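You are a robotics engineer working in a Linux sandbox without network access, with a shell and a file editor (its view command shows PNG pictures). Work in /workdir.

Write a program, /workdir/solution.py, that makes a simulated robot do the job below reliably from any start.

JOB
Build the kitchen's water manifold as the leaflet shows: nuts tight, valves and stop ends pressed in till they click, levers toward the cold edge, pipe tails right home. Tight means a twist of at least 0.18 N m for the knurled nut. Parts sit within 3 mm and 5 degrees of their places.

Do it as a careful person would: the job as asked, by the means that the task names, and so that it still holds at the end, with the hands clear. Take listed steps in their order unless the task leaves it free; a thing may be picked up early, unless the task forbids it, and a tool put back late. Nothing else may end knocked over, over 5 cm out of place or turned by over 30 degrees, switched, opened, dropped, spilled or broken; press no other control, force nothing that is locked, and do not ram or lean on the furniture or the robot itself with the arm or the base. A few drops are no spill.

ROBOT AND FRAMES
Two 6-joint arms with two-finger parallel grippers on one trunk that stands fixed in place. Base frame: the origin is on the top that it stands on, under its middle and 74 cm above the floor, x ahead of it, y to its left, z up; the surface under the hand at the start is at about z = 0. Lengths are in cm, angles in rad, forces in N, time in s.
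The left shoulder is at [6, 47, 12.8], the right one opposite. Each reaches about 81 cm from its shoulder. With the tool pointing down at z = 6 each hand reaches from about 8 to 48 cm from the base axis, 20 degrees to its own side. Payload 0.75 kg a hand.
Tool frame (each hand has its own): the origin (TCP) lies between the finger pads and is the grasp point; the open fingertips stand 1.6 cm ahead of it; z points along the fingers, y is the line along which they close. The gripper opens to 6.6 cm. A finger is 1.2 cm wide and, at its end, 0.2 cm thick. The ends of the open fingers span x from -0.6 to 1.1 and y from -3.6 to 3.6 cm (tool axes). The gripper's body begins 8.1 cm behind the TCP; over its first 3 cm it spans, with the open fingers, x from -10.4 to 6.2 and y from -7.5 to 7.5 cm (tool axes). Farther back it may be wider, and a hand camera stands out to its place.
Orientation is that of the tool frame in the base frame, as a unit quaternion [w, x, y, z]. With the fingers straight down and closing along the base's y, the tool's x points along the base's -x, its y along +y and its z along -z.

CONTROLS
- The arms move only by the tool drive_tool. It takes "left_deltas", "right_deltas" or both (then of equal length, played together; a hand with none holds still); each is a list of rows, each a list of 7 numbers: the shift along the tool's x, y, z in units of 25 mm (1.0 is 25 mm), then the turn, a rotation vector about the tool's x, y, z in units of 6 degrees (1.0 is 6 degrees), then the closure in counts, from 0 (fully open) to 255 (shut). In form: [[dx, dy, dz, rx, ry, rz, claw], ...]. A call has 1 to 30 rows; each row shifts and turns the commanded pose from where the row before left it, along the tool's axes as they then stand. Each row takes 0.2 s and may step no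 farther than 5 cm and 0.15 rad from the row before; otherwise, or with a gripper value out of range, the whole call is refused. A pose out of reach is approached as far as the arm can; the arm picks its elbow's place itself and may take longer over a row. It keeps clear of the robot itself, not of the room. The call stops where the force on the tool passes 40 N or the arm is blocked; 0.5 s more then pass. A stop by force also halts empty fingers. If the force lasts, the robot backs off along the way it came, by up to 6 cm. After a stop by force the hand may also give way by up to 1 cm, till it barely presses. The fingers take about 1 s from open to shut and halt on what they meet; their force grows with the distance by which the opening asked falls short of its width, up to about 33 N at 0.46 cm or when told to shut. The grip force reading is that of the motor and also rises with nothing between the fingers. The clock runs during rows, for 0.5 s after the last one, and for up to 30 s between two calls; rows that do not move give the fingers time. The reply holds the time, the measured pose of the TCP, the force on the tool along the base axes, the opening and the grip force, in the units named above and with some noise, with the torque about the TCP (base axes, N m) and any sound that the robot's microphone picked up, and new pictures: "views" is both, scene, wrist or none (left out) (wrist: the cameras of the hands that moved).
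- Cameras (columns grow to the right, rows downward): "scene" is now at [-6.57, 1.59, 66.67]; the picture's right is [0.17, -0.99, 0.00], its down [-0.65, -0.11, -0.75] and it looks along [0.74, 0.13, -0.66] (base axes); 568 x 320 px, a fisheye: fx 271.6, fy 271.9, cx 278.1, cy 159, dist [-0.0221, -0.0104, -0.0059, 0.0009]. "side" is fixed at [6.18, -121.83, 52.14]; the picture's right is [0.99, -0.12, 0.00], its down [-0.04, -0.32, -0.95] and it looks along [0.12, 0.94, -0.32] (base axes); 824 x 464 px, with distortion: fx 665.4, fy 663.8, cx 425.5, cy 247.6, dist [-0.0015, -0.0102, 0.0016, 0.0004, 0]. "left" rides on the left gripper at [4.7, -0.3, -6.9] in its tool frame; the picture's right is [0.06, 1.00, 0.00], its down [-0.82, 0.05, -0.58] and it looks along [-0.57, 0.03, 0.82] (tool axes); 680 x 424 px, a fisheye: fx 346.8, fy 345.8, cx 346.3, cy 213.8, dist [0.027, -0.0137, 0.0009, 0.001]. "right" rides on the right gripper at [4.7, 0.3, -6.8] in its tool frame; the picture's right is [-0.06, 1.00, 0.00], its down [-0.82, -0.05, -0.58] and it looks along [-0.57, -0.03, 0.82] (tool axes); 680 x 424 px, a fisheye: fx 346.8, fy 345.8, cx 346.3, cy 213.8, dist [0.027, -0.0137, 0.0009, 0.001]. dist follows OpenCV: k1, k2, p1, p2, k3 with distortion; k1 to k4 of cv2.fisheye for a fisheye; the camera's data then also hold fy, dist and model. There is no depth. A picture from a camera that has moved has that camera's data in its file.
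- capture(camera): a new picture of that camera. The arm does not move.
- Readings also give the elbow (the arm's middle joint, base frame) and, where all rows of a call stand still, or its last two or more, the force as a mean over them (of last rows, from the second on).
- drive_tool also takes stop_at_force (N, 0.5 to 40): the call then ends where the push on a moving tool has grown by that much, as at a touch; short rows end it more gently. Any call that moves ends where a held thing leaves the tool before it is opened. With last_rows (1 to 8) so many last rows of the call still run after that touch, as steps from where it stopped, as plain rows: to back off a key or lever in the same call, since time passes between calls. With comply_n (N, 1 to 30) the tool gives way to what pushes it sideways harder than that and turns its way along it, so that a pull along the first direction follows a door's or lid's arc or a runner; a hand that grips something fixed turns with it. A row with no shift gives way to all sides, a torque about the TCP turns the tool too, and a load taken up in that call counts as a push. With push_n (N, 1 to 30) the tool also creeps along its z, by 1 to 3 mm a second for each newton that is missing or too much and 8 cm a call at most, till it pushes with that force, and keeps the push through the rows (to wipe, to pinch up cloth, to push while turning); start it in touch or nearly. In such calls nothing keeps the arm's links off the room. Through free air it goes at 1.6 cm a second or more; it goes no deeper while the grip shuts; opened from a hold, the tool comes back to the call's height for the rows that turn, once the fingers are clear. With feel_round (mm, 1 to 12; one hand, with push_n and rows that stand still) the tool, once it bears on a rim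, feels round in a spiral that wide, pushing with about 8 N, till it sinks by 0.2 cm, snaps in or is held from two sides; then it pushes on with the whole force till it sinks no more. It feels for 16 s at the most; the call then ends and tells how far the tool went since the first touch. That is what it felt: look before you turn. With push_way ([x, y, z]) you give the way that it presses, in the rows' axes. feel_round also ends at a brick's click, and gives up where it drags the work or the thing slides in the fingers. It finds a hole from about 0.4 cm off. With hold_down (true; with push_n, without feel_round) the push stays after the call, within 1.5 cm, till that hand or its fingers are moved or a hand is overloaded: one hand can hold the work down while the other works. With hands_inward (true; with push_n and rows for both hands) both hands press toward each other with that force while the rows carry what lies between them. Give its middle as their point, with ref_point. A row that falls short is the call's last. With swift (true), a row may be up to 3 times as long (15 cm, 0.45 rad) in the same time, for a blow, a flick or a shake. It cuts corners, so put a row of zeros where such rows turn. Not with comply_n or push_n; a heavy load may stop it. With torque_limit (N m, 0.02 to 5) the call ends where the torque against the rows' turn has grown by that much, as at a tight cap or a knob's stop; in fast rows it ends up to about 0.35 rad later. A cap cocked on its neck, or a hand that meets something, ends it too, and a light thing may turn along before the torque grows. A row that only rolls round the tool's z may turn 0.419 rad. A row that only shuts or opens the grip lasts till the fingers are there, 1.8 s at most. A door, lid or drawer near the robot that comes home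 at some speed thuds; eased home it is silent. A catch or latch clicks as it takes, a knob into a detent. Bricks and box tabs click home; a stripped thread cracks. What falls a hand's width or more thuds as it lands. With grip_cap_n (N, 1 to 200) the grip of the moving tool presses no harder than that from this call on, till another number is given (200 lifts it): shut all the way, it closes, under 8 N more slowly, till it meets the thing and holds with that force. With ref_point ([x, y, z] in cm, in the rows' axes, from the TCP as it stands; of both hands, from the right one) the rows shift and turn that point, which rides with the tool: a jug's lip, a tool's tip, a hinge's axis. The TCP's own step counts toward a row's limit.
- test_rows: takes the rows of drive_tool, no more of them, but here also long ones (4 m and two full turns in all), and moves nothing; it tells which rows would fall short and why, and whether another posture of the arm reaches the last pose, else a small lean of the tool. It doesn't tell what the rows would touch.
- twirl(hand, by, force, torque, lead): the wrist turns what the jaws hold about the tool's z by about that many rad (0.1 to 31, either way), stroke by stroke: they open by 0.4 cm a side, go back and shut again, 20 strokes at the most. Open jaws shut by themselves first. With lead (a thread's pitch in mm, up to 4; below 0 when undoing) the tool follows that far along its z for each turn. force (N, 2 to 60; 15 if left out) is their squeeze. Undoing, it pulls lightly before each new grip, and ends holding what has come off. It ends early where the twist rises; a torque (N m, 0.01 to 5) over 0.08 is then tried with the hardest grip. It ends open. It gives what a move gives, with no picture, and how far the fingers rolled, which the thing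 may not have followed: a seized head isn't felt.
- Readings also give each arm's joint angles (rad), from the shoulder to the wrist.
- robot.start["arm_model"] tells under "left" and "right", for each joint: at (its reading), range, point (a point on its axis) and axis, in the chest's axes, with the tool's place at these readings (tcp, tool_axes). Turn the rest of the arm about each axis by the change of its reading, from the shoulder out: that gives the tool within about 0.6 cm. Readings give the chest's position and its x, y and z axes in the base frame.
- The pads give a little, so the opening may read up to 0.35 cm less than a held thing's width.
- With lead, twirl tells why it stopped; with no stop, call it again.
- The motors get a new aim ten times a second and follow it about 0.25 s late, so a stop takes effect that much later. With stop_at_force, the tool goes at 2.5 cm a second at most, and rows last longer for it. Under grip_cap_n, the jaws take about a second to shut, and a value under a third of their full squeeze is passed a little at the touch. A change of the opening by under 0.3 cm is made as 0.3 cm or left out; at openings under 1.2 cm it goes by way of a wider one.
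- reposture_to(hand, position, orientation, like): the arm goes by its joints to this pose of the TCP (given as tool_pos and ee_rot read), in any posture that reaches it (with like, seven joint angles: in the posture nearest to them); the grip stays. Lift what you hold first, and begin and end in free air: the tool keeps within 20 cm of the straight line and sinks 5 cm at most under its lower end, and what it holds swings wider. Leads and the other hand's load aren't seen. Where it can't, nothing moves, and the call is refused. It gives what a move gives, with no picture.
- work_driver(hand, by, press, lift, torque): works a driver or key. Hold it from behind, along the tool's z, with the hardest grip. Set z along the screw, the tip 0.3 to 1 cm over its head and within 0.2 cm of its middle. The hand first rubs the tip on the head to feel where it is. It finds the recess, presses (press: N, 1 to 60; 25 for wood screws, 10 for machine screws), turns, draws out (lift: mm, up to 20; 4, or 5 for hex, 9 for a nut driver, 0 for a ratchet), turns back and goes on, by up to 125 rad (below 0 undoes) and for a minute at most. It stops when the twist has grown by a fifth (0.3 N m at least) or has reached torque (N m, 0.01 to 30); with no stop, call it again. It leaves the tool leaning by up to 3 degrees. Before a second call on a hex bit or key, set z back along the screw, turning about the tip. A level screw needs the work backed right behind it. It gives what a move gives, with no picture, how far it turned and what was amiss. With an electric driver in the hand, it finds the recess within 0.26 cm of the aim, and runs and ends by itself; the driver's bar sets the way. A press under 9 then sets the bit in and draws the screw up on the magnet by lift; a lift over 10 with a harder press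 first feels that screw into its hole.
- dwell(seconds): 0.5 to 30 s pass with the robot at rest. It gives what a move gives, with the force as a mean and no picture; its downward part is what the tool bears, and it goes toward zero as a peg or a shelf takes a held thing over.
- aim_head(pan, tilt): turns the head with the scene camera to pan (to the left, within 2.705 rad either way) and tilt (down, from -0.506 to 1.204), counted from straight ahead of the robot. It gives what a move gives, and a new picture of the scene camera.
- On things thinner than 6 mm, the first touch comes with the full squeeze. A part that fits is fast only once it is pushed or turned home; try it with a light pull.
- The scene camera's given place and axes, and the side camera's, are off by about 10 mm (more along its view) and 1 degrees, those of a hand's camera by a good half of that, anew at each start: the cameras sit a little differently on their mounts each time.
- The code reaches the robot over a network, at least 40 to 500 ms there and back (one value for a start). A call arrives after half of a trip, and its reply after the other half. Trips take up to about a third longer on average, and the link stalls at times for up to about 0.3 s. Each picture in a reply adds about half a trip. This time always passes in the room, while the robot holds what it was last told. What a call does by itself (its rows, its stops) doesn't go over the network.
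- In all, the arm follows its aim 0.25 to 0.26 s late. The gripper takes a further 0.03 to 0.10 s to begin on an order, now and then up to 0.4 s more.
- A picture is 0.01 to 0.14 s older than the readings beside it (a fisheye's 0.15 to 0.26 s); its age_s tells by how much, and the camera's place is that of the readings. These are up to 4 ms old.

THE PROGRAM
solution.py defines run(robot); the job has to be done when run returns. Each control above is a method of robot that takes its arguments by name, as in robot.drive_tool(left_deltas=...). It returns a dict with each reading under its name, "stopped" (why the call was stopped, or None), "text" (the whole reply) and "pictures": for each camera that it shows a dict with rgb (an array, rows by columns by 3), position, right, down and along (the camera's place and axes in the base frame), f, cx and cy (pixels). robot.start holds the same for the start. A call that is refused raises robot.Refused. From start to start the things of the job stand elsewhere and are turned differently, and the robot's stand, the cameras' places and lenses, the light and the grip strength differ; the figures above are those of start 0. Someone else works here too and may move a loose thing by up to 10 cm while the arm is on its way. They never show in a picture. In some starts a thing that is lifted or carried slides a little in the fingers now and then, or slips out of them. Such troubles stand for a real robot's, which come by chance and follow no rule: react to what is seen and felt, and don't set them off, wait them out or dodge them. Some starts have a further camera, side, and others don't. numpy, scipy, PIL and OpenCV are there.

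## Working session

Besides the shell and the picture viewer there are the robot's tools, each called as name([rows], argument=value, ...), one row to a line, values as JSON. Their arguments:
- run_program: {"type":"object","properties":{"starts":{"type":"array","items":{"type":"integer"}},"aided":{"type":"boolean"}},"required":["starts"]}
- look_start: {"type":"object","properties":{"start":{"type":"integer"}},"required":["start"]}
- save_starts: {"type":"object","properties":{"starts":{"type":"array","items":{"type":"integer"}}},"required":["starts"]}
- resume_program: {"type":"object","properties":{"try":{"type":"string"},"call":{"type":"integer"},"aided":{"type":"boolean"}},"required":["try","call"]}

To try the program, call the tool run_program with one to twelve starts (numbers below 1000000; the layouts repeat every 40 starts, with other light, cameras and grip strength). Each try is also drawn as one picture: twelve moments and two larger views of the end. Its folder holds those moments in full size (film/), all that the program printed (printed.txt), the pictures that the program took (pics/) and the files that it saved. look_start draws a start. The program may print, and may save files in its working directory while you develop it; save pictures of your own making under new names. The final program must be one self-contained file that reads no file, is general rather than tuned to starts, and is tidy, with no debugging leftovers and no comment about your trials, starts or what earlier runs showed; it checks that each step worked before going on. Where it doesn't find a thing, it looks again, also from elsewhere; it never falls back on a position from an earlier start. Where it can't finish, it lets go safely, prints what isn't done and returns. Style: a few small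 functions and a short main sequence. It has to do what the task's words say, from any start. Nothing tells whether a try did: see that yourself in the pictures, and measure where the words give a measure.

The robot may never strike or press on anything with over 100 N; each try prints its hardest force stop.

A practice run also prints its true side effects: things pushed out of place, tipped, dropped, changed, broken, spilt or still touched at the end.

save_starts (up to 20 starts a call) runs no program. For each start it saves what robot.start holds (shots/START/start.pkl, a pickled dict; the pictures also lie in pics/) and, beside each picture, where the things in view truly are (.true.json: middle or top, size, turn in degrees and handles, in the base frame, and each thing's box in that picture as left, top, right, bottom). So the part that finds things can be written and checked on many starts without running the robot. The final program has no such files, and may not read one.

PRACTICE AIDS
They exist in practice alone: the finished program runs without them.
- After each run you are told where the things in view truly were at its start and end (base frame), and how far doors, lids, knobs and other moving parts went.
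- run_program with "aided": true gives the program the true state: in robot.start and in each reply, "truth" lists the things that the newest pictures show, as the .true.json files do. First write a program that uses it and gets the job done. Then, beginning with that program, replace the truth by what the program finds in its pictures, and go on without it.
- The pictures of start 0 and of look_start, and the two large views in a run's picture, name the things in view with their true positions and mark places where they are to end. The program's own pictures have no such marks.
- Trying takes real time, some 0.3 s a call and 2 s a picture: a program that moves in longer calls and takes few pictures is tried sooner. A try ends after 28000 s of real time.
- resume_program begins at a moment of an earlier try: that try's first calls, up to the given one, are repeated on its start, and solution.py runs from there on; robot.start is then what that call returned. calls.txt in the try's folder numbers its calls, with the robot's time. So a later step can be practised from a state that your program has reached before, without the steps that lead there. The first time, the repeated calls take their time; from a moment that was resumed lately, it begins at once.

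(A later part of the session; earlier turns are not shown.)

```bash
cd /workdir; cat src/f_calib.py src/g_kinds.py src/h_bench.py
```

```text
# ---------------------------------------------------------------- calibration

WORKPLACE = np.array([28.0, 4.0, 0.0])
PLATE_MARKS = [("red", 0.81), ("blue", 0.81)]
MOUNT_SPREAD = np.array([0.5 * DEG] * 3 + [0.5, 0.5, 1.0])
OFFSET_SPREAD = np.array([1.2, 0.4, 0.4, 3, 3, 3]) * DEG


def sight_fingers(view):
    starts = [view.fingers.at(view.tool @ shift(x, 0, z)) for x in (-0.7, 0.7) for z in (-1.6, 0, 1.6)]
    return max((fit(start, [view], [], [0.02] * 3 + [1] * 3, 1.0) for start in starts), key=lambda f: f.support)


def sight_plate(view, guess, doubt, yaws):
    area = [(middle - doubt, middle + doubt) for middle in guess.pose[:2, 3]]
    poses = search(guess.at(np.eye(4)), PLATE_MARKS, [view], area, yaws, 3)
    fits = [fit(guess.at(pose), [view], [], [0.1] * 3 + [2] * 3, 0.9) for _, pose in poses]
    return max((f for f in fits if f.support > 0.7 and f.seen > 100), key=lambda f: f.support * f.seen, default=None)


def adjust(arms, plate, sightings):
    """Finds the joint offsets, the camera mounts and the plate's pose that explain the sightings best."""
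    def settle(x):
        plate.pose = flat @ shift(*x[:2]) @ turn(z=x[2])
        for arm, own in zip(arms, x[3:].reshape(-1, 12)):
            arm.offsets, arm.mount = own[:6], step(own[6:])

    def misses(x):
        settle(x)
        return np.concatenate([
            root @ gap(view.told @ view.arm.mount @ seen,
                       view.reading if name == "fingers" else inv(view.arm.correction(view.joints)) @ plate.pose)
            for view, name, seen, root in sightings])

    flat = shift(*plate.pose[:2, 3]) @ turn(z=heading(plate.pose[:, 0]))
    spread = np.concatenate([[10, 10, 0.5]] + [OFFSET_SPREAD, MOUNT_SPREAD] * len(arms))
    x = np.zeros(len(spread))
    for _ in range(8):
        x, _ = improve(lambda x: misses(x) / 6, x, spread, 0.4)
    return misses(x)


def sighting(view, thing):
    floor = np.diag([0.1 * DEG] * 3 + [0.02] * 3) ** 2
    doubt = inv(thing.certainty + 1e-3 * np.eye(6)) + floor
    return view, thing.name, inv(view.pose) @ thing.pose, np.linalg.cholesky(inv(doubt)).T


def facing(target, azimuth, lean, distance, roll=0.0):
    """A tool pose whose camera has the target this far away, in the clear part of its picture."""
    pose = hand_pose((0, 0, 0), azimuth, lean) @ turn(x=roll)
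    return shift(*(target - apply(pose, CAMERA + distance * np.array([-0.33, 0, 0.94])))) @ pose


TOUR = [(0, .45, 0), (-.7, .1, .3), (-1.5, -.1, -.3), (-1.6, .4, .2), (-.6, -.4, 0), (0, .1, -.35), (.7, -.3, .3),
        (1.6, .1, -.3), (1.5, -.4, .2), (.7, .5, 0), (.2, .6, .3), (-.4, .6, -.3)]


def calibrate(arms):
    """Each hand looks at its own fingers, and at the plate from many sides. Returns the plate."""
    board, sightings, known = Thing("plate", plate(), shift(*WORKPLACE)), [], False
    for arm in arms:
        arm.move(arm.home)
    for arm in arms:
        views = []
        for swing, lean, roll in TOUR * 2:
            middle = board.pose[:3, 3]
            goal = arm.within_reach(facing(middle, heading(middle - arm.shoulder) + swing, lean, 27, roll))
            if len(views) == len(TOUR) or arm.room(goal) < 0 or (goal @ shift(z=-HAND))[0, 3] < 14:
                continue
            arm.move(goal, rest=2, views="wrist")
            view = View(arm)
            if len(views) < 2:
                sightings.append(sighting(view, sight_fingers(view)))
                adjust(arms, board, sightings)
                view.place()
            yaws = heading(board.pose[:, 0]) + np.arange(-8, 9, 4) * DEG if known else np.arange(0, 360, 5) * DEG
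            seen = sight_plate(view, board, 7 if known else 20, yaws)
            if seen:
                board.pose, known = seen.pose, True
                views.append(view)
                sightings.append(sighting(view, seen))
                misses = adjust(arms, board, sightings)
                note("cal", arm.side, round(seen.support, 2), seen.seen, np.median(abs(misses)), abs(misses).max())
        arm.move(arm.home)
    return board


# ---------------------------------------------------------------- kinds of parts

HOLD = np.dtype([("pose", float, (4, 4)), ("width", float), ("price", float)])
SPARE, PAD = 1.0, (0.3, 0, 0.9)
ROUND, ENDS = turns(15), turns(180)
FROM_ABOVE = np.array([0, 8, -8, 16, -16, 24, -24, 32, -32, 42, -42]) * DEG
FROM_ASIDE = np.array([90, -90, 75, -75, 105, -105]) * DEG
FROM_BELOW = [np.pi]
PEG_FEET = {"red valve": 1.2, "blue valve": 1.2, "stop end": 1.2, "pipe": 0.8}


def lying(radius, length, roll=0):
    return shift(z=radius) @ turn(y=np.pi / 2) @ turn(z=roll) @ shift(z=-length / 2)


def overturned(height):
    return shift(z=height) @ turn(x=np.pi)


def pinches(point, width, azimuths, leans, pad=PAD, price=0):
    """Holds that bring a place on the pads to a point of the part: the tool's pose in the part's frame, and the width."""
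    return [(hand_pose(point, azimuth, lean) @ inv(shift(*pad)), width, price) for azimuth in azimuths for lean in leans]


class Kind:
    """A part's shape and number, the turns that leave it the same, the ways to hold it, and the ways it may rest:
    each of these is a pose with marks and yaws for search()."""

    def __init__(self, name, solids, count, symmetry, pinches, rests):
        self.name, self.solids, self.count, self.pinches, self.rests = name, solids, count, pinches, rests
        self.symmetry = np.array([turn(z=angle) for angle in symmetry])
        self.points = skin(solids, 0.8)

    @cached_property
    def holds(self):
        shape = Thing(self.name, self.solids, np.eye(4))
        return np.array([(pose, width, price) for pose, width, price in self.pinches
                         if all(shape.distance(apply(pose, hand_points(width + spare))).min() > 0.08
                                for spare in (0.4, SPARE))], HOLD)


def manifold_kind(name, colour):
    return Kind(name, manifold(colour), 1, [0],
                [hold for x in (0, -1.5, 1.5, -3, 3) for hold in pinches((x, 0, 1), 2.6, ENDS, FROM_ABOVE, price=abs(x) / 3)],
                [(shift(z=0.6), [(colour, 4.7), (colour, 2.3), ("brass", 2)], turns(3))])


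def valve_kind(colour):
    over_lever = [end + angle * DEG for end in ENDS for angle in (-24, -12, 0, 12, 24)]
    return Kind(colour + " valve", valve(colour), 3, [0],
                pinches((0, 0, 4.4), 2.6, ROUND, FROM_ABOVE) + pinches((0, 0, 2.8), 2.6, ROUND, FROM_ASIDE)
                + pinches((0, -0.5, 3), 3.6, over_lever, FROM_ASIDE, (0.3, 0, 0.6))
                + pinches((0, 0, 0.3), 1.5, ROUND, [*FROM_ASIDE[:2], *FROM_BELOW]),
                [(shift(z=1.2), [(colour, 7.1), ("white", 5.8)], turns(15))]
                + [(lying(1.3, 6, roll * DEG), [(colour, 1.3), ("white", 0.7)], turns(10)) for roll in (20, 160)])


KINDS = {kind.name: kind for kind in (
    manifold_kind("hot manifold", "red"), manifold_kind("cold manifold", "blue"), valve_kind("red"), valve_kind("blue"),
    Kind("clamp", clamp(), 2, ENDS,
         [hold for x in (0, -1.5, 1.5, -4, 4) for hold in pinches((x, 0, 1.15), 2.0, ENDS, FROM_ABOVE, price=abs(x) / 4)]
         + [hold for x in (-3, 3) for hold in pinches((x, 0, 1.15), 2.0, ENDS, FROM_BELOW, (0.4, 0, 1.4))],
         [(shift(z=0.4), [("white", 1.79)], turns(5, 180)), (overturned(1.8), [("white", 0.89)], turns(5, 180))]),
    Kind("nut", nut(), 2, ROUND,
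         pinches((0, 0, 1.05), 2.4, ROUND, [0, *FROM_ASIDE[:2], *FROM_BELOW]),
         [(shift(z=0.4), [("black", 1.5)], [0]), (overturned(2), [("black", 1)], [0])]),
    Kind("stop end", stop_end(), 2, ROUND,
         pinches((0, 0, 2.35), 2.4, ROUND, [*FROM_ABOVE, *FROM_ASIDE[:2]])
         + pinches((0, 0, 0.4), 1.5, ROUND, [*FROM_ASIDE[:2], *FROM_BELOW]),
         [(shift(z=1.2), [("black", 4.1)], [0]), (lying(1.2, 4), [("black", 1.2)], turns(20)),
          (overturned(3), [("black", 1.4)], [0])]),
    Kind("pipe", pipe(), 6, ROUND,
         pinches((0, 0, 5.2), 1.5, ROUND, FROM_ABOVE) + pinches((0, 0, 2.5), 1.5, ROUND, FROM_ASIDE, (0.3, 0, 1.05)),
         [(shift(z=0.8), [("copper", 7.7), ("copper", 5), ("copper", 3)], [0]),
          (lying(0.75, 7), [("copper", 0.75)], turns(10, 180))]))}


# ---------------------------------------------------------------- the bench and what is on it

Seat = namedtuple("Seat", "step name x y z yaw force")
SEATS = ([Seat(1, "hot manifold", 0, ROW, FLOOR, 0, 4), Seat(1, "cold manifold", 0, -ROW, FLOOR, 0, 4)]
         + [Seat(2, "clamp", x, 0, 3.1, np.pi / 2, 4) for x in (-STUD, STUD)]
         + [Seat(3, "nut", x, 0, 4.5, 0, 4) for x in (-STUD, STUD)]
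         + [Seat(4, name, x, y, 4.28, 0, 32) for name, y in (("red valve", ROW), ("blue valve", -ROW)) for x in PORTS[:3]]
         + [Seat(5, "stop end", PORTS[3], y, 4.28, 0, 32) for y in (ROW, -ROW)]
         + [Seat(6, "pipe", x, y, 7.9, 0, 32) for y in (ROW, -ROW) for x in PORTS[:3]])

AREA = ((8, 56), (-60, 64))
LOOKOUTS = {"left": [(32, 54, -90), (32, 40, -90), (32, 27, -80), (40, 38, 0), (29, 34, -20), (24, 12, -55)],
            "right": [(27, -48, 85), (27, -35, 90), (27, -22, 80), (29, -40, 10), (25, -24, 35), (24, -6, 60)]}
ROBOT = ([rod(4.7, (0, 4.5)), rod(3.7, (0, 11))]
         + [block((-20, x), (-2.3, 2.3), (0, top)) for x, top in ((2.5, 15), (1.2, 18), (0, 21), (-3, 40))]
         + [rod(radius, (0, top), at=shift(6, y)) for y in (47, -47) for radius, top in ((10.3, 2), (9.3, 14), (5, 40))])
TRAY_AND_LEAFLET = ([block((11, 32), (-17, 13), (0, 7)), block((14, 30), (-15, 11), (7, 11))]
                    + [block((17.5 + x, 40), (16, 51), (0, 1.43 * (x + 1))) for x in range(14)])


def middle(thing):
    return apply(thing.pose, (thing.low + thing.high) / 2)


def upright(thing):
    return thing.pose[2, 2] > 0.9


def best_views(views, point, count=3):
    def worth(view):
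        return view.sample(view.pixels(point[None, None]), view.clear)[0, 0] * unit(point - view.pose[:3, 3])[2] ** 6
    return sorted(views, key=worth, reverse=True)[:count]


def overlap(a, b):
    return b.distance(apply(a.pose, np.linspace(a.low, a.high, 11)[3:8])).min() < 0.1


class Bench:
    """What is known of the things on the bench."""

    def __init__(self, arms):
        self.arms, self.failures = arms, 0
        self.fixtures = [Thing("robot", ROBOT, np.eye(4))]
        self.plate, self.rack, self.loose, self.fitted = None, None, [], {}

    def assembly(self):
        return [self.plate, *self.fitted.values()]

    def things(self, *but):
        return [thing for thing in [*self.assembly(), self.rack, *self.loose] if thing and thing not in but]

    def obstacles(self, *but):
        return self.things(*but) + self.fixtures

    def missing(self, name):
        return KINDS[name].count - sum(thing.name == name for thing in self.things())

    def seat_pose(self, seat):
        return self.plate.pose @ shift(seat.x, seat.y, seat.z) @ turn(z=seat.yaw)

    def due_seats(self):
        """The empty seats of the leaflet's first unfinished step, those farthest from the rack's arm first."""
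        empty = [seat for seat in SEATS if seat not in self.fitted]
        return sorted((seat for seat in empty if seat.step == empty[0].step),
                      key=lambda seat: -norm(self.seat_pose(seat)[:3, 3] - self.arms[1].shoulder))

    def seat_of(self, part):
        """The due seat that the part has entered, if any."""
        for seat in self.due_seats():
            offset = inv(self.seat_pose(seat)) @ part.pose
            if seat.name == part.name and offset[2, 2] > 0.98 and norm(offset[:2, 3]) < 0.5 and offset[2, 3] < 1.15:
                return seat
        return None

    def holes(self):
        return apply(self.rack.pose, np.insert(HOLES, 2, 0, 1))

    def bare_spots(self, points, relief):
        """Poses on the bench, between the arms, at which the points stay clear of everything."""
        poses = [self.rack.pose @ shift(x, y) @ turn(z=yaw)
                 for x in range(-15, 16, 3) for y in range(16, 41, 3) for yaw in turns(30)]
        return np.array([pose for pose in poses if relief.headroom(apply(pose, points), 1.5).min() > -0.1]).reshape(-1, 4, 4)

    def stands(self, kind, relief):
        """The poses in which a part can be set aside: in an empty hole of the rack, or on the bare bench."""
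        if kind.name not in PEG_FEET:
            return self.bare_spots(kind.points, relief)
        spots = self.holes()[relief.headroom(self.holes(), 0.6) > -RACK_TOP - 0.1] + PEG_FEET[kind.name] * UP
        return np.array([shift(*spot) @ turn(z=yaw) for spot in spots for yaw in turns(30)]).reshape(-1, 4, 4)

    def may_rest(self, thing, relief):
        if upright(thing) and thing.name in PEG_FEET:
            return norm((self.holes() - thing.pose[:3, 3]) / (1, 1, 1.8), axis=1).min() < 1.3
        heights = relief.headroom(apply(thing.pose, KINDS[thing.name].points))
        return np.median(heights) > 0 and heights.min() < 1.9

    def confirm(self, guess, views):
        """The guess fitted to the views, or None if they do not bear it out."""
        thing = fit(guess, best_views(views, middle(guess)), self.things(), (0.06, 0.06, 0.3, 1, 1, 0.4), frame=shift(*middle(guess)))
        if thing.support < 0.5 or thing.seen < 40:
            return None
        thing.support += 0.1 * upright(thing)
        return thing

    def candidates(self, kind, views, floor):
        relief = Relief(self.obstacles(*self.loose))
        for rest, marks, yaws in kind.rests:
            shape = Thing(kind.name, kind.solids, shift(z=floor) @ rest)
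            found = search(shape, [(colour, floor + height) for colour, height in marks], views, AREA, yaws, 80)
            guesses = [guess for guess in (shape.at(pose) for _, pose in found) if self.may_rest(guess, relief)]
            for guess in guesses[:kind.count + 3]:
                if (thing := self.confirm(guess, views)) and self.may_rest(thing, relief):
                    yield thing
        for seat in self.due_seats() if self.failures and not floor else []:
            for height in (0, 0.8) if seat.name == kind.name else []:
                thing = self.confirm(Thing(kind.name, kind.solids, shift(z=height) @ self.seat_pose(seat)), views)
                if thing and self.seat_of(thing):
                    yield thing

    def find_plate(self, views):
        """Follows the plate, with all that is on it, if it was moved."""
        def attempt(pose):
            return fit(whole.at(pose), best_views(views, pose[:3, 3], 2), [], (0.003, 0.003, 0.1, 1, 1, 0.1))

        whole = joined(self.assembly())
        if attempt(whole.pose).support < 0.4:
            area = [(centre - 14, centre + 14) for centre in whole.pose[:2, 3]]
            marks = PLATE_MARKS + [("brass", 2.7)] * bool(self.fitted)
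            poses = [whole.pose] + [pose for _, pose in search(whole.at(np.eye(4)), marks, views, area, turns(3), 4)]
            self.displace(self.assembly(), max(map(attempt, poses), key=lambda seen: seen.support).pose)

    def find_rack(self, views):
        shape = Thing("rack", rack(), np.eye(4))
        found = search(shape, [("hole", RACK_TOP + 0.01)], views, ((12, 44), (-48, -8)), np.arange(-20, 21, 2) * DEG, 1)
        if not found:
            raise Mishap("the rack is not to be seen")
        if not self.rack:
            self.fixtures.append(Thing("tray and leaflet", TRAY_AND_LEAFLET, found[0][1]))
        self.rack = shape.at(found[0][1])

    def recognise(self, views):
        """Takes the best-supported candidates that do not overlap as the loose parts."""
        self.find_plate(views)
        self.find_rack(views)
        self.loose = []
        for floor in 0, RACK_TOP, 4:
            found = [thing for kind in KINDS.values() if self.missing(kind.name)
                     for thing in self.candidates(kind, views, floor)]
            for thing in sorted(found, key=lambda thing: -thing.support):
                note("   cand", thing.name, thing.support, thing.seen, middle(thing), thing.pose[2, 2])
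                rivals = self.loose if self.seat_of(thing) else self.things(self.rack, self.plate)
                if self.missing(thing.name) and not any(overlap(thing, known) or overlap(known, thing) for known in rivals):
                    self.loose.append(thing)
        note("SURVEY missing", {name: self.missing(name) for name in KINDS if self.missing(name)})

    def displace(self, things, pose):
        """Moves the things, as one, so that the first has this pose; returns that motion."""
        motion = pose @ inv(things[0].pose)
        for thing in things:
            thing.pose = motion @ thing.pose
        return motion

    def locate(self, things, view):
        """Moves the things, which rest on the bench as one, to where the view shows them; returns that motion."""
        whole = joined(things)
        seen = fit(whole, [view], self.things(*things), (0.003, 0.003, 0.03, 0.5, 0.5, 0.1))
        note("  locate", whole.name, seen.support, seen.seen, gap(whole.pose, seen.pose) / U)
        if seen.support < 0.35:
            raise Mishap(f"the {whole.name} is not where it was")
        return self.displace(things, seen.pose)
```

```bash
cd /workdir; cat src/i_plan.py src/j_moves.py
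```

```text
# ---------------------------------------------------------------- planning

REGRIP = 2.0
HUBS = np.array([shift(x, 0, 22) @ turn(*spin) for x in (22, 32) for spin in Rotation.random(150, 1).as_rotvec()])


def other(bench, arm):
    return bench.arms[arm is bench.arms[0]]


class Route:
    """Prices the ways of a part to one of its targets: straight, by way of a stand on which it is gripped anew,
    and by way of the other hand."""

    def __init__(self, bench, part, targets):
        self.bench, self.part, self.kind, self.targets = bench, part, KINDS[part.name], targets
        self.relief = Relief(bench.obstacles(part))
        self.stands = bench.stands(self.kind, self.relief)

    def effort(self, arm, poses, holds, in_air=False):
        """How awkward it is for the hand to have the part at each pose with each hold; infinite where it cannot."""
        tools = poses[:, None] @ holds["pose"]
        lean = np.arccos(np.clip(-tools[..., 2, 2], -1, 1))
        if in_air:
            room = np.minimum(arm.room(tools), arm.room(tools @ shift(z=-8)))
            able, costs = (room > 0.1) & (arm.sign * tools[..., 1, 2] < -0.3), 0.2 * lean
        else:
            room = np.minimum(arm.room(tools), arm.room(shift(z=2.5) @ tools))
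            able, costs = (room > 0) & (lean < 0.8), lean + 3 * lean ** 2
        costs += 2 * np.maximum(0, 0.35 - room) + 0.02 * abs(arm.joints_for(tools)[..., 5]) + holds["price"]
        costs += 0.5 * max(0, self.bench.failures - 1) * np.random.random(costs.shape)
        for width in set(holds["width"]):
            some = able & (holds["width"] == width)
            costs[some] += self.relief.crowding(tools[some], hand_points(width + SPARE))
        return np.where(able, costs, np.inf)

    @cached_property
    def stand_costs(self):
        costs = np.full(len(self.stands), np.inf)
        for arm in self.bench.arms:
            onward = self.effort(arm, self.targets, self.kind.holds).min(0)
            able = np.isfinite(onward)
            costs = np.minimum(costs, (self.effort(arm, self.stands, self.kind.holds[able]) + onward[able]).min(1, initial=np.inf))
        return costs + REGRIP

    def set_down(self, arm, holds, by_stand):
        """For each hold the least cost to the end, and the place where the hand then sets the part down."""
        places, costs = self.targets, self.effort(arm, self.targets, holds)
        if by_stand:
            useful = np.argsort(self.stand_costs)[:150]
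            places = np.concatenate([places, self.stands[useful]])
            costs = np.vstack([costs, self.effort(arm, self.stands[useful], holds) + self.stand_costs[useful, None]])
        return costs.min(0), places[costs.argmin(0)]

    @cache
    def takings(self, taker):
        onward = self.set_down(taker, self.kind.holds, True)[0]
        holds = self.kind.holds[np.isfinite(onward)]
        return holds, self.effort(taker, HUBS, holds, True) + onward[np.isfinite(onward)]

    def pass_on(self, arm, hold):
        """The least cost to the end by way of the other hand, with the hub where they meet and that hand's hold."""
        holds, costs = self.takings(other(self.bench, arm))
        costs = costs + self.effort(arm, HUBS, hold[None], True) + REGRIP
        giver = Thing("hand", fingers(hold["width"] + SPARE) + HAND_BODY, hold["pose"])
        for k in np.flatnonzero(np.isfinite(costs).any(0)):
            free = giver.distance(apply(holds[k]["pose"], hand_points(holds[k]["width"] + SPARE))).min()
            costs[:, k] += np.inf if free < 0.15 else max(0, 1 - free)
        if not np.isfinite(costs).any():
            return np.inf, None, None
        hub, k = np.unravel_index(costs.argmin(), costs.shape)
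        return costs[hub, k], HUBS[hub], holds[k]

    def cheapest(self, offers):
        """Of the offers, each an arm with holds and their costs so far, the best: its cost, arm and hold,
        where to bring the part, and the other hand's hold if that is to take it there."""
        best = (np.inf,)
        for regrips in 0, 1:
            for arm, holds, costs in offers:
                if len(holds) and best[0] > regrips * REGRIP + costs.min():
                    onward, places = self.set_down(arm, holds, regrips > 0)
                    k = (costs + onward).argmin()
                    best = min(best, (costs[k] + onward[k], arm, holds[k], places[k], None), key=lambda plan: plan[0])
        for arm, holds, costs in offers:
            for k in np.argsort(costs)[:12]:
                if best[0] > 2 * REGRIP + costs[k]:
                    onward, hub, taken = self.pass_on(arm, holds[k])
                    best = min(best, (costs[k] + onward, arm, holds[k], hub, taken), key=lambda plan: plan[0])
        return best

    def plan(self):
        """The best plan for the part as it rests or is held."""
        offers = [(arm, np.array([(arm.hold, arm.width, 0)], HOLD), np.zeros(1))
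                  for arm in self.bench.arms if arm.held is self.part]
        for arm in [] if offers else self.bench.arms:
            costs = self.effort(arm, self.part.pose[None], self.kind.holds)[0]
            offers.append((arm, self.kind.holds[np.isfinite(costs)], costs[np.isfinite(costs)]))
        return self.cheapest(offers)


# ---------------------------------------------------------------- moves

SLIPS = [shift(x, 0, z) @ turn(y=angle * DEG) for x, z in ((0, 0), (0.7, 0), (-0.7, 0), (0, 0.7), (0, -0.7))
         for angle in range(-48, 49, 12)]
TRIES = [(0, 0), (0, 0), (0.14, 0), (-0.14, 0), (0, 0.14), (0, -0.14)]


def bulk(arm):
    """Points of the hand and of what it holds, in the tool's frame."""
    points = hand_points(round(arm.opening * 2) / 2)
    return np.vstack([points, apply(inv(arm.hold), KINDS[arm.held.name].points)]) if arm.held else points


def travel(bench, arm, goal, **options):
    """Goes to the goal, or as little above it as need be, by a short way that keeps clear of everything."""
    def lifted(pose, height, hub=None):
        x, y, z = pose[:3, 3]
        return arm.within_reach(shift(*np.subtract(hub or (x, y), (x, y)), max(0, height - z)) @ pose)

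    def price(path):
        poses = np.array([arm.pose_at(q) for q in path])
        headroom = relief.headroom(points @ poses[:, :3, :3].swapaxes(1, 2) + poses[:, None, :3, 3], 1.8).min(1)
        return len(path) + 10 * np.maximum(0, 1.5 - headroom).sum() + 500 * max(0, -0.05 - arm.room(poses).min())

    relief, points, start = Relief(bench.obstacles(arm.held)), bulk(arm), arm.pose_at(arm.aim)
    goal = arm.within_reach(goal)
    goal = lifted(goal, goal[2, 3] + min(6, 0.7 - relief.headroom(apply(goal, points), 0.6).min()))
    arm.align()
    arm.trim = np.zeros(6)
    paths = [arm.path([lifted(start, height), *(lifted(end, height, hub) for end in (start, goal) if hub),
                       lifted(goal, height), goal])
             for hub in (None, (30, 18 * arm.sign)) for height in (0, 12, 15, 18, 21, 24, 28)]
    note("  travel", arm.side, goal[:3, 3], np.argmin([price(p) for p in paths]), min(map(price, paths)))
    arm.follow(min(paths, key=price), **options)


def look(bench, arm, goal):
    travel(bench, arm, goal, rest=2, views="wrist")
    return View(arm)


def check_hold(bench, arm, view):
    """Learns from the view how the held part sits in the fingers, in which it may have slid or swung.
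    Returns whether it has done so."""
    pad, part = arm.pose @ shift(*PAD), arm.held
    seen = best_fit(part, view, bench.things(part), (0.01, 0.04, 0.02, 0.3, 0.05, 0.3), pad, SLIPS, 0.33 if part.name == "nut" else 0.55)
    slip = gap(pad, seen.pose @ inv(part.pose) @ pad)
    note("  held", seen.support, seen.seen, slip / U)
    part.pose, arm.hold = seen.pose, inv(seen.pose) @ arm.pose
    return norm(slip[:3]) > 5 * DEG or norm(slip[3:]) > 0.6


def survey(bench):
    """Looks over the whole bench, after repeated mishaps from other places than before."""
    views = []
    for arm in bench.arms:
        arm.grip(FULL_OPENING)
        for lookout in LOOKOUTS[arm.side]:
            spots = lookout + np.random.uniform(-1, 1, (20, 3)) * (7, 7, 50) * (bench.failures > 1)
            goals = [arm.within_reach(facing(np.array([x, y, 0]), azimuth * DEG, 0.1, 34)) for x, y, azimuth in spots]
            views.append(look(bench, arm, max(goals, key=lambda goal: min(arm.room(goal), 0.15))))
        travel(bench, arm, arm.home)
    bench.recognise(views)


def way_up(tool):
    """The steepest way along the pads."""
    return unit(UP - tool[2, 1] * tool[:3, 1])


def aloof(tool):
    """A pose that is clear of a part between the fingers, and has it in view."""
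    return shift(*2.5 * way_up(tool)) @ tool @ shift(z=-6.5)


def grasp(arm, part, hold, way):
    """Comes to the part against the way and grips it."""
    tool, width = part.pose @ hold["pose"], hold["width"]
    arm.grip(width + SPARE)
    arm.settle(shift(*2.5 * way) @ tool, way, 0.12)
    arm.move(tool, pace=0.5)
    short = way @ (arm.pose - tool)[:3, 3]
    if short > 0.12:
        arm.move(shift(*-short * way) @ tool)
    miss = gap(tool, arm.pose)
    arm.grip(0)
    note("  gripped", arm.opening, miss / U, gap(tool, arm.pose) / U)
    if abs(arm.opening + 0.1 - width) > 0.4:
        arm.grip(max(width, arm.opening) + SPARE)
        raise Mishap(f"the fingers missed the {part.name}")
    arm.held, arm.hold, arm.width = part, hold["pose"] @ step(miss * (0, 1, 0, 1, 0, 1)), width


def release(arm, way):
    arm.ease()
    arm.held = None
    arm.grip(arm.width + SPARE)
    arm.move(shift(*way) @ arm.pose_at(arm.aim), pace=1.0)


def take_turn(bench, arm):
    """Sends the other arm home."""
    idle = other(bench, arm)
    if not idle.at_home():
        travel(bench, idle, idle.home)


def pick(bench, arm, part, hold):
    take_turn(bench, arm)
    arm.grip(hold["width"] + 2.5)
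    view, frame = look(bench, arm, aloof(part.pose @ hold["pose"])), shift(*middle(part))
    shifts = [shift(*x * part.pose[:3, 0]) for x in np.arange(-part.high[0], part.high[0] + 0.1, 1.2)]
    seen = best_fit(part, view, bench.things(part), (0.03, 0.03, 0.2, 0.6, 0.6, 0.12), frame, shifts, 0.85)
    note("  spot", part.name, seen.support, seen.seen, gap(frame, seen.pose @ inv(part.pose) @ frame) / U)
    if seen.support < 0.42 or norm(middle(seen) - middle(part)) > 1.5:
        raise Mishap(f"the {part.name} is not where it was")
    part.pose = seen.pose
    grasp(arm, part, hold, way_up(part.pose @ hold["pose"]))
    if not bench.seat_of(part):
        arm.move(shift(z=2.5) @ part.pose @ arm.hold, pace=0.6)


def hand_over(bench, giver, hub, hold):
    part, taker = giver.held, other(bench, giver)
    take_turn(bench, giver)
    if check_hold(bench, giver, look(bench, giver, hub @ giver.hold)):
        return
    taker.grip(hold["width"] + 2.5)
    travel(bench, taker, part.pose @ hold["pose"] @ shift(z=-12))
    taker.move(part.pose @ hold["pose"] @ shift(z=-6), rest=2, views="wrist")
    seen = fit(part, [View(taker)], [Thing("fingers", fingers(giver.opening), giver.pose)], [0.03] * 3 + [0.5] * 3, 1.0)
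    note("  offered", seen.support, seen.seen, gap(part.pose, seen.pose) / U)
    part.pose = seen.pose
    grasp(taker, part, hold, -(part.pose @ hold["pose"])[:3, 2])
    release(giver, -9 * giver.pose[:3, 2])
    travel(bench, giver, giver.home)


def sink(arm, goal, force):
    """Lets the hand down toward the goal, pressing harder step by step, till the part clicks or stops.
    Returns how far the hand stays above the goal."""
    aim, height = np.inf, arm.pose[2, 3] - goal[2, 3]
    while height > -1.5 and "snap" not in arm.heard:
        aim = min(aim, height - 0.55)
        arm.move(shift(z=aim) @ goal, pace=0.2)
        before, height = height, arm.pose[2, 3] - goal[2, 3]
        note("  lower", arm.press, gap(goal @ inv(arm.hold), arm.held.pose) / U, np.array(arm.reply[arm.side + "_force"]), arm.heard)
        if before - height < 0.12:
            if arm.press >= force:
                break
            arm.press += 4
    return height


def take_aim(bench, arm, place, site):
    """Checks the hold and the site in the newest picture; returns where the place truly is."""
    view = View(arm)
    if check_hold(bench, arm, view):
        raise Mishap(f"the {arm.held.name} has slid in the fingers")
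    return bench.locate(site, view) @ place if site else place


def enter(bench, arm, place, site, force, depth=0.6):
    """Brings the held part down to its place in the site, the things that are to take it, till it has gone in
    by the depth. It aims anew whenever it lands on a rim. Returns the true place."""
    entry = max(0, -Relief(bench.obstacles(arm.held)).headroom(apply(place, KINDS[arm.held.name].points), 0.45).min())
    look(bench, arm, shift(z=entry + 1) @ place @ arm.hold @ shift(-1.5, 0, -3.5))
    place = take_aim(bench, arm, place, site)
    arm.move(shift(z=entry + 2.7) @ place @ arm.hold, pace=1.5)
    for offset in TRIES:
        arm.move(shift(z=entry + 0.8) @ place @ arm.hold, pace=0.6, rest=1, views="wrist")
        place, arm.heard = take_aim(bench, arm, place, site), ""
        goal = shift(*offset) @ place @ arm.hold
        arm.settle(shift(z=entry + 0.7) @ goal, UP, 0.08, inv(arm.hold)[:3, 3])
        if sink(arm, goal, min(force, 12)) < max(0.5, entry - depth):
            return shift(*offset) @ place
        arm.ease()
        arm.move(shift(z=1.5) @ arm.pose, pace=0.6)
    raise Mishap(f"the {arm.held.name} does not go in")


def set_aside(bench, arm, place):
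    part = arm.held
    place = enter(bench, arm, place, [bench.rack] if part.name in PEG_FEET else [], 4)
    release(arm, 2.5 * way_up(arm.pose))
    part.pose = place
    arm.move(arm.pose_at(arm.aim) @ shift(z=-5))


def lay_down(bench, arm):
    """Lets go of the held part just above a bare spot of the bench."""
    tool = hand_pose((0, 0, 0), 0)
    tool[2, 3] = 0.3 - apply(tool, bulk(arm))[:, 2].min()
    goals = bench.bare_spots(apply(tool, bulk(arm)), Relief(bench.obstacles(arm.held))) @ tool
    if len(goals):
        goal = goals[arm.room(goals).argmax()]
        travel(bench, arm, shift(z=3) @ goal)
        arm.move(goal, pace=0.5)
    release(arm, 6 * UP)


def carry(bench, part, targets):
    """Gets the part into a hand that can bring it to one of the targets; returns that arm and target."""
    for _ in range(6):
        cost, *plan = Route(bench, part, targets).plan()
        if cost == np.inf:
            break
        arm, hold, place, taken = plan
        note("plan", part.name, cost, arm.side, "lean", np.arccos(-(place @ hold["pose"])[2, 2]) / DEG, place[:3, 3], taken is not None)
        if arm.held is not part:
            pick(bench, arm, part, hold)
        if taken is not None:
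            hand_over(bench, arm, place, taken)
        elif norm(place[:3, 3] - targets[0, :3, 3]) > 0.1:
            set_aside(bench, arm, place)
        else:
            return arm, place
    raise Mishap(f"the {part.name} is out of reach")
```

```bash
cd /workdir; cat src/k_job.py src/z_main.py dev/logger.py dev/full.py dev/build.sh dev/n.sh dev/res.sh; ls dev runs
```

```text
# ---------------------------------------------------------------- the job

PATIENCE = 9


def targets(bench, seat, part):
    """The poses in which the part fits the seat. A nut may start with a slight lean."""
    pose, leans = bench.seat_pose(seat), [np.eye(4)]
    for arm in bench.arms if seat.name == "nut" else []:
        axis = np.cross(unit((inv(pose) @ shift(*arm.shoulder))[:3, 3] * (1, 1, 0)), -UP)
        leans += [turn(*axis * angle * DEG) for angle in (2, 4, 6)]
    poses = np.concatenate([pose @ lean @ KINDS[seat.name].symmetry for lean in leans])
    return poses[[np.argmin([norm(gap(pose, part.pose)) for pose in poses])]] if bench.seat_of(part) else poses


def choose(bench):
    """The next seat and its part: one that has entered its seat, one that is in hand, or the easiest to bring."""
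    parts, costs = [arm.held for arm in bench.arms if arm.held] or bench.loose, {}
    for part in filter(bench.seat_of, parts):
        return bench.seat_of(part), part
    for seat in bench.due_seats():
        if min(costs.values(), default=np.inf) > 2 * REGRIP:
            costs |= {(seat, part): Route(bench, part, targets(bench, seat, part)).plan()[0]
                      for part in parts if part.name == seat.name}
    if min(costs.values(), default=np.inf) == np.inf:
        raise Mishap(f"no {bench.due_seats()[0].name} is to be had")
    return min(costs, key=costs.get)


def wound(arm, q):
    """How far the hand is rolled in the sense that tightens."""
    return -arm.sign * q[5]


def free_rolls(bench, arm, tool):
    """The ends of the longest roll that the hand can make about its axis without coming near anything."""
    relief, now = Relief(bench.obstacles(arm.held)), wound(arm, arm.joints_for(tool))
    rolls = np.linspace(-2.8, 2.8, 29)
    free = [relief.headroom(apply(tool @ turn(z=roll - now), skin(HAND_BODY, 2.5)), 1.5).min() > 0.5 for roll in rolls]
    first, last = max(np.flatnonzero(np.diff(np.r_[0, free, 0])).reshape(-1, 2), key=np.ptp)
    return rolls[first], rolls[last - 1]


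def proves_tight(arm):
    """Turns on by tiny steps with the full grip, and tells whether the twist stays well above what is asked."""
    arm.grip(0)
    twists = [0, 0]
    while len(twists) < 18 and min(twists[-2:]) < 0.34:
        arm.roll(0.025)
        twists.append(arm.twist)
    note("  twists", np.array(twists), arm.heard, arm.opening)
    return np.minimum(twists[1:], twists[:-1]).max() > 0.26


def screw_on(bench, arm, seat, place):
    def stroke(end, **options):
        start = wound(arm, arm.joints)
        rolls = np.linspace(start, end, 2 + int(abs(end - start) / 0.13))
        return arm.follow([arm.joints_for(axis @ turn(z=first - roll) @ hold) for roll in rolls], **options)

    first, last = free_rolls(bench, arm, place @ arm.hold)
    place = place @ turn(z=wound(arm, arm.joints_for(place @ arm.hold)) - first)
    if not bench.seat_of(arm.held):
        place = enter(bench, arm, place, bench.assembly(), seat.force, -0.5)
    axis, hold = shift(z=arm.held.pose[2, 3] - place[2, 3] - 0.3) @ place, arm.hold
    for _ in range(int(80 / (last - first)) + 3):
        arm.grip(0, 24)
        stopped = stroke(last, torque_limit=0.15)
        note("  stroke", gap(place, arm.held.pose) / U, arm.pose[2, 3] - place[2, 3] - 1.6, arm.twist, arm.opening, stopped)
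        if stopped and proves_tight(arm):
            return
        arm.grip(arm.width + SPARE)
        axis = shift(z=np.clip(place[2, 3] + 2.15 - arm.pose[2, 3], -0.3, 0.3)) @ axis
        stroke(first)
    raise Mishap("the nut does not get tight")


def push_home(bench, arm, seat, place):
    arm.heard, again = "", bench.seat_of(arm.held)
    if not again:
        place = enter(bench, arm, place, bench.assembly(), seat.force)
    height = sink(arm, place @ arm.hold, seat.force) if again or seat.force > 12 else 0
    if "snap" not in arm.heard and (height > 0.5 or seat.step in (4, 5) and not again):
        raise Mishap(f"the {seat.name} is not home")


def inspect(bench, arm, seat, part):
    """Looks at the part that was just let go, and counts it as fitted if it is seen in its place."""
    arm.move(arm.pose_at(arm.aim) @ shift(z=-6.5), rest=2, views="wrist")
    view, part.pose = View(arm), bench.seat_pose(seat)
    bench.locate([*bench.assembly(), part], view)
    seen = fit(part, [view], bench.things(part), (0.02, 0.02, 0.2, 0.5, 0.5, 0.3))
    miss = gap(part.pose, seen.pose)
    note("RESULT", *seat[1:4], seen.support, seen.seen, miss / U)
    bench.loose.remove(part)
    bench.fitted[seat] = part


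def install(bench):
    seat, part = choose(bench)
    arm, place = carry(bench, part, targets(bench, seat, part))
    (screw_on if seat.name == "nut" else push_home)(bench, arm, seat, place)
    release(arm, 2.5 * way_up(arm.pose))
    inspect(bench, arm, seat, part)


def clear_hands(bench, keep):
    """Draws the hands back from the work. A part that is not in a seat is kept in hand, or else laid down."""
    for arm in sorted(bench.arms, key=lambda arm: bool(arm.held)):
        if arm.held and not bench.seat_of(arm.held):
            arm.ease()
            arm.move(shift(z=3) @ arm.pose, pace=1.0)
            if keep:
                continue
            lay_down(bench, arm)
        elif not arm.at_home():
            arm.width = max(arm.opening, arm.width * bool(arm.held))
            release(arm, -9 * arm.pose[:3, 2])
        travel(bench, arm, arm.home)


def work(bench):
    """Gets ready, as far as that is needed at first or after a mishap, and fits the next part."""
    if bench.failures:
        clear_hands(bench, keep=bench.failures % 4)
    if not bench.plate:
        bench.plate = calibrate(bench.arms)
        calibrated(bench)
    if not bench.rack or bench.failures and not any(arm.held for arm in bench.arms):
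        survey(bench)
        checkpoint(bench)
    install(bench)


def build(bench):
    while len(bench.fitted) < len(SEATS) and bench.failures < PATIENCE:
        try:
            work(bench)
            bench.failures = 0
        except Mishap as mishap:
            print("Trying again:", mishap)
            note("MISHAP", mishap)
            bench.failures += 1
        checkpoint(bench)
    with suppress(Mishap):
        clear_hands(bench, keep=False)
    left = [seat.name for seat in SEATS if seat not in bench.fitted]
    print("Not fitted: " + ", ".join(left) if left else "The manifold is built.")


def run(robot):
    build(Bench([Arm(robot, "left"), Arm(robot, "right")]))

import pickle, sys, time, traceback
np.set_printoptions(precision=2, suppress=True, linewidth=200)
class Logger:
    def __init__(s,robot):
        s._r=robot; s.start=robot.start; s.Refused=robot.Refused; s.log=[('start',{},s.strip(robot.start))]; s.truth=robot.start.get('truth'); s.n=0
    def strip(s,r):
        r=dict(r); r['pictures']={k:{a:b for a,b in v.items() if a!='rgb'} for k,v in r.get('pictures',{}).items()}; return r
    def __getattr__(s,n):
        def f(**kw):
            r=getattr(s._r,n)(**kw); s.log.append((n,kw,s.strip(r))); s.truth=r.get('truth',s.truth); s.n+=1; return r
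        return f
    def save(s): pickle.dump(s.log,open('log.pkl','wb'))
LOG=[]
def run(robot):
    robot=Logger(robot); LOG.append(robot)
    try: main(robot)
    except Exception: note('CRASH',traceback.format_exc()); print(traceback.format_exc()[-500:])
    finally: robot.save(); print('calls',robot.n,'cpu %.0f'%time.process_time())
def note(*a):
    with open('notes.txt','a') as f: print(LOG[0].n+LOG[0].n0,*[round(float(x),2) if isinstance(x,(float,np.floating)) else x for x in a],file=f)
def checkpoint(B):
    if not B.rack: return
    r=B.arms[0].robot; T=lambda t:(t.name,t.pose)
    pickle.dump(dict(arms=[{k:getattr(a,k) for k in ('offsets','mount','trim','claw','command','aim','lead','known','hold','width')}|{'held':B.loose.index(a.held) if a.held else None} for a in B.arms],plate=B.plate.pose,rack=B.rack.pose,behind=B.fixtures[1].pose,loose=[T(t) for t in B.loose],fitted={SEATS.index(s):T(t) for s,t in B.fitted.items()}),open('ck%d.pkl'%(r.n+r.n0),'wb'))
    note('checkpoint',len(B.fitted),'t=%.0f'%B.arms[0].robot.log[-1][2]['time'],'cpu=%.0f'%time.process_time()); r.save()
Logger.n0=0
def restore(robot,f):
    d=pickle.load(open('/workdir/runs/'+f,'rb')); arms=[Arm(robot,'left'),Arm(robot,'right')]; robot.n0=int(f.split('ck')[-1][:-4])
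    B=Bench(arms); B.plate=Thing('plate',plate(),d['plate']); B.rack=Thing('rack',rack(),d['rack']); B.fixtures.append(Thing('behind',TRAY_AND_LEAFLET,d['behind']))
    B.loose=[Thing(n,KINDS[n].solids,p) for n,p in d['loose']]; B.fitted={SEATS[k]:Thing(n,KINDS[n].solids,p) for k,(n,p) in d['fitted'].items()}
    for a,s in zip(arms,d['arms']): a.__dict__.update(s); a.held=None if s['held'] is None else B.loose[s['held']]
    pickle.dump({a.side:(a.offsets,a.mount) for a in arms}|{'plate':B.plate.pose},open('cal.pkl','wb'))
    return B
def calibrated(B):
    pickle.dump({a.side:(a.offsets,a.mount) for a in B.arms}|{'plate':B.plate.pose},open('cal.pkl','wb')); note('calibrated')
U=np.array([DEG]*3+[1]*3)
def main(robot):
    build(Bench([Arm(robot, "left"), Arm(robot, "right")]))
#!/bin/bash
# usage: build.sh [experiment.py]
cd /workdir
if [ -n "$1" ]; then cat src/[a-x]_*.py dev/logger.py "$@" > solution.py; else cat src/*.py > solution.py; fi
#!/bin/bash
# n.sh RUN FIRST LAST [exclude-regex]
awk -v a=$2 -v b=$3 '$1>=a && $1<=b' /workdir/runs/$1/notes.txt | grep -v -E "cand|settle|travel| cal |${4:-zzzz}" | sed -E 's/ +/ /g; s/\[ /[/g' | cut -c1-${W:-150}
#!/bin/bash
# usage: res.sh RUN/ckN.pkl  -> resume build
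cd /workdir
printf 'def main(robot):\n    build(restore(robot,"%s"))\n' "$1" > dev/_res.py
dev/build.sh dev/_res.py
dev:
__pycache__
_res.py
base.py
build.sh
c0.py
cal1.py
cal2.py
cal3.py
dims.py
e1.py
e10.py
e11.py
e12.py
e13.py
e14.py
e15.py
e2.py
e3.py
e4.py
e5.py
e6.py
e7.py
e8.py
e9.py
edges.py
ex.py
fing.py
fr.py
fr2.py
fr3.py
full.py
kin.py
lib.py
logger.py
meas.py
mont.py
n.sh
plan40.py
recal.py
res.sh
stiff.py
stiff2.py
stiff3.py
sub.py
t1.py
t10.py
t11.py
t12.py
t13.py
t14.py
t2.py
t3.py
t4.py
t5.py
t6.py
t7.py
t8.py
t9.py
tab.py

runs:
002_start1
004_start0
005_start0
006_start0
007_start0
008_start0
008_start4
008_start7
009_start0
010_start0
011_start29
011_start33
011_start5
011_start8
012_start6
013_start6
014_start6
015_start6
016_start6
017_start0
017_start7
018_start6
019_start0
019_start6
020_start0
020_start6
021_start0
022_start6
023_start6
024_start0
024_start17
024_start29
024_start6
```

```bash
cd /workdir; W=130 dev/n.sh 024_start0 1 420 "lower|stroke|checkpoint" | head -120; ls runs/024_start0 | head -50
```

```text
30 calibrated
60 SURVEY missing {}
60 plan hot manifold 0.14 left lean 0.0 [34.59 8.02 1.4 ] False
63 spot hot manifold 0.9 224 [0.17 -0.86 0.02 0.09 -0.06 -0.17]
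67 gripped 2.58 [0.46 0.26 0.11 0.03 -0.08 0.03] [0.46 0.26 0.12 0.03 -0.09 0.08]
70 held 0.83 262 [-0.11 -0.6 0.09 -0.04 0.06 0.04]
70 locate plate 0.98 215 [0.02 -0.04 -0.04 0.02 0.02 -0.03]
72 held 0.66 245 [0.1 -0.18 0.05 -0.1 -0.03 0.1 ]
72 locate plate 0.98 216 [-0. -0.03 0.01 -0.08 -0.05 0.03]
88 locate plate 0.95 504 [0.17 0.1 -0.01 -0.06 0.05 -0.01]
88 RESULT hot manifold 0 4.0 0.91 216 [-0.55 0.04 0.04 0.02 -0.04 -0.06]
88 plan cold manifold 3.83 left lean 15.98 [26.61 7.6 1.38] False
91 spot cold manifold 0.83 224 [0.26 -0.28 -0.13 0.06 -0.08 -0.07]
99 gripped 2.58 [0.22 0.37 -0.3 0.18 -0.08 0.19] [0.22 0.37 -0.3 0.14 -0.04 0.26]
103 held 0.83 215 [-0.85 0.85 -0.01 0.14 0.09 0.09]
103 locate plate 0.7 226 [0.21 0.01 0.05 0.09 -0.19 -0.09]
105 held 0.81 213 [-0.33 0.02 -0.11 -0. 0.02 -0.05]
105 locate plate 0.66 199 [0.02 0.04 0.02 -0.01 0. 0.02]
121 locate plate 0.76 501 [0.06 -0.01 0. -0.06 0.09 0.05]
121 RESULT cold manifold 0 -4.0 0.84 226 [-0.52 -0.54 -0.02 0.06 -0.02 0.17]
121 plan clamp 0.1 left lean 0.47 [29.76 18.6 3.09] False
124 spot clamp 0.95 112 [-2.81 -0.36 -1.45 -0.01 -0.17 -0.23]
128 gripped 1.94 [0.04 0.26 0.22 0.08 0.09 -0.08] [0.05 0.27 0.23 0.08 0.1 -0.04]
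131 held 0.83 146 [0.11 -0.81 0.32 -0.29 0.04 0.22]
131 locate plate 0.8 410 [-0.11 -0.05 -0.01 -0.01 -0.09 -0.07]
133 held 0.85 120 [0.01 0.2 -0.06 0.01 -0.01 -0.03]
133 locate plate 0.72 441 [-0.17 -0.1 -0.09 -0. 0.01 0. ]
144 held 0.86 128 [0.04 -8.03 -0.07 0.03 0.05 -0.09]
144 MISHAP the clamp has slid in the fingers
148 plan clamp 0.24 left lean 8.71 [29.71 18.61 3. ] False
150 held 0.86 148 [0.11 -0.17 -0.01 -0.05 -0. 0.01]
150 locate plate 0.79 509 [0.09 0.06 0.11 -0.02 0.03 0.03]
152 held 0.84 119 [0.03 0.11 0.03 0.02 -0.01 0.01]
152 locate plate 0.75 446 [-0.11 -0.02 -0.08 0.02 -0.03 -0.02]
165 held 0.88 125 [0.07 -1.31 -0.06 0.02 0.02 -0.01]
165 locate plate 0.75 453 [-0.02 -0.02 0.02 -0.01 0. -0. ]
179 locate plate 0.81 677 [0.06 -0.05 0.03 -0.01 0.03 0.06]
179 RESULT clamp -10.8 0 0.92 69 [-0.01 -0.13 0.28 -0.09 0.02 -0.06]
179 plan clamp 0.12 left lean 0.25 [31.17 -2.91 3.11] False
182 spot clamp 0.94 115 [-0.17 0.16 0.01 0. 0.08 -0.12]
189 gripped 1.98 [0.23 -0.12 0.27 0.13 -0.06 -0.04] [0.24 -0.24 0.05 0.13 -0.07 -0.04]
192 held 0.88 142 [0.05 -0.11 -0.22 -0.08 0.04 0.12]
192 locate plate 0.86 388 [-0.13 0.04 -0.12 0.09 0.2 -0.03]
194 held 0.88 137 [-0.02 0.24 0.04 0.01 0. -0.05]
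194 locate plate 0.83 335 [-0.01 -0.06 0.03 -0.02 -0.02 -0.01]
205 held 0.86 138 [-0.01 0.05 0.03 -0. 0.01 0.02]
205 locate plate 0.79 362 [0.04 -0.06 -0.01 0.01 -0. -0.01]
217 locate plate 0.85 607 [-0.01 0.15 -0.06 0.05 0.02 0.05]
217 RESULT clamp 10.8 0 0.9 54 [-0.01 -0.27 -0.54 -0.07 -0.01 -0.13]
217 plan nut 0.02 left lean 0.11 [29.96 18.53 4.48] False
220 spot nut 0.74 52 [0.07 0.46 -3.44 -0. 0.08 0.07]
224 gripped 2.32 [-0.14 -0.12 0.4 -0.01 0.09 0.01] [-0.11 -0.01 0.3 0. 0.09 0.06]
228 held 0.64 71 [0.13 -0.92 -0.11 0.12 0.05 -0.15]
228 locate plate 0.82 218 [-0.1 -0.15 0.36 -0.03 -0.26 -0.01]
230 held 0.61 72 [0.02 -0.39 0.03 0.01 0.02 -0.05]
230 locate plate 0.75 350 [-0.17 -0.01 0.05 -0.01 -0.02 -0.02]
277 STOP stopped in row 6 (left hand): the torque grew by the amount asked; the commanded pose is now the measured one [29.25 18.1
283 twists [0. 0. 0.25 0.32 0.32 0.38 0.42] 2.32
288 locate plate 0.87 590 [0.22 0.03 -0.13 0.04 0.09 0.03]
288 RESULT nut -10.8 0 0.84 51 [0.07 -0.17 2.35 0.03 0.07 0.16]
288 plan nut 0.06 left lean 2.19 [31.21 -3.02 4.53] False
291 spot nut 0.89 51 [0.04 0.35 -6.61 -0.04 0.1 0.05]
295 gripped 2.39 [0.2 -0.3 0.02 0.01 0.03 -0.03] [0.24 -0.07 0.03 0.08 0.03 0.11]
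299 held 0.66 71 [0.02 -0.82 -0.13 0. 0.03 -0.14]
299 locate plate 0.85 460 [0.08 0.05 -0.23 0.01 0.12 -0. ]
301 held 0.63 73 [-0.01 -0.58 -0.06 0.01 0.02 0.03]
301 locate plate 0.81 329 [-0.08 0.08 -0.13 -0.01 -0.02 -0.03]
315 STOP stopped in row 14 (left hand): the arm was blocked; the commanded pose is now the measured one [31. -2.85 6.01]
315 MISHAP the left arm stopped in row 14 (left hand): the arm was blocked; the commanded pose is now the measured one
353 SURVEY missing {}
353 plan nut 0.01 right lean 0.07 [31.24 -3.03 4.47] False
356 spot nut 0.7 55 [-0.23 0.31 -2.31 -0.03 0.08 0.02]
362 gripped 2.39 [-0.16 -0.71 0.43 -0.16 0.18 -0.04] [0.3 -0.58 0.44 -0.15 -0.02 -0.01]
400 STOP stopped in row 10 (right hand): the held thing left the tool; the commanded pose is now the measured one [32.87 -4.67 6.6
400 MISHAP the nut slipped out of the fingers
cal.pkl
calls.txt
ck121.pkl
ck144.pkl
ck179.pkl
ck217.pkl
ck288.pkl
ck315.pkl
ck353.pkl
ck400.pkl
ck438.pkl
ck454.pkl
ck492.pkl
ck505.pkl
ck544.pkl
ck548.pkl
ck587.pkl
ck60.pkl
ck601.pkl
ck607.pkl
ck614.pkl
ck622.pkl
ck88.pkl
film
film.png
log.pkl
notes.txt
pics
printed.txt
solution.py
```

```bash
cd /workdir; W=150 dev/n.sh 024_start0 299 402 "checkpoint" | head -70; sed -n 308,316p runs/024_start0/calls.txt | cut -c1-250
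```

```text
299 held 0.66 71 [0.02 -0.82 -0.13 0. 0.03 -0.14]
299 locate plate 0.85 460 [0.08 0.05 -0.23 0.01 0.12 -0. ]
301 held 0.63 73 [-0.01 -0.58 -0.06 0.01 0.02 0.03]
301 locate plate 0.81 329 [-0.08 0.08 -0.13 -0.01 -0.02 -0.03]
306 lower 0.0 [-0.28 0.18 -0.06 0.05 0.01 1.14] [2.7 -2.8 2.2] 
307 lower 0.0 [-0.38 0.89 0.08 -0.19 -0.04 0.79] [6.9 -12. 12.6] 
308 lower 0.0 [-0.32 1.3 0.06 -0.19 -0.03 0.78] [7.4 -10.8 14.4] 
309 lower 4.0 [-0.32 1.31 -0.01 -0.19 -0.03 0.78] [-2.3 4.2 8.3] 
312 stroke [0.09 0.74 39.5 -0.18 -0.1 0.62] 0.86 0.0 2.43 False
315 STOP stopped in row 14 (left hand): the arm was blocked; the commanded pose is now the measured one [31. -2.85 6.01]
315 MISHAP the left arm stopped in row 14 (left hand): the arm was blocked; the commanded pose is now the measured one
353 SURVEY missing {}
353 plan nut 0.01 right lean 0.07 [31.24 -3.03 4.47] False
356 spot nut 0.7 55 [-0.23 0.31 -2.31 -0.03 0.08 0.02]
362 gripped 2.39 [-0.16 -0.71 0.43 -0.16 0.18 -0.04] [0.3 -0.58 0.44 -0.15 -0.02 -0.01]
364 stroke [-0.1 -0.11 39.34 -0. -0.01 0.48] 0.86 0.06 2.39 False
370 stroke [0.27 0.18 39.3 -0.06 -0.01 -0.15] 0.24 0.03 2.32 False
376 stroke [0.11 0.19 39.33 -0.05 0. 0.09] 0.48 0.08 2.36 False
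382 stroke [0.15 0.52 39.33 -0.15 -0.04 0.24] 0.64 0.05 2.32 False
388 stroke [0.03 0.3 39.07 -0.05 -0.02 0.16] 0.55 0.1 2.36 False
394 stroke [0.15 0.52 39.33 -0.12 -0.03 0.08] 0.47 0.03 2.36 False
400 STOP stopped in row 10 (right hand): the held thing left the tool; the commanded pose is now the measured one [32.87 -4.67 6.66]
400 MISHAP the nut slipped out of the fingers
308 741.9 s drive_tool
309 742.7 s drive_tool
310 743.7 s drive_tool
311 752.0 s drive_tool
312 755.4 s drive_tool
313 756.7 s drive_tool
314 763.3 s drive_tool
315 766.7 s drive_tool
316 768.0 s reposture_to
```

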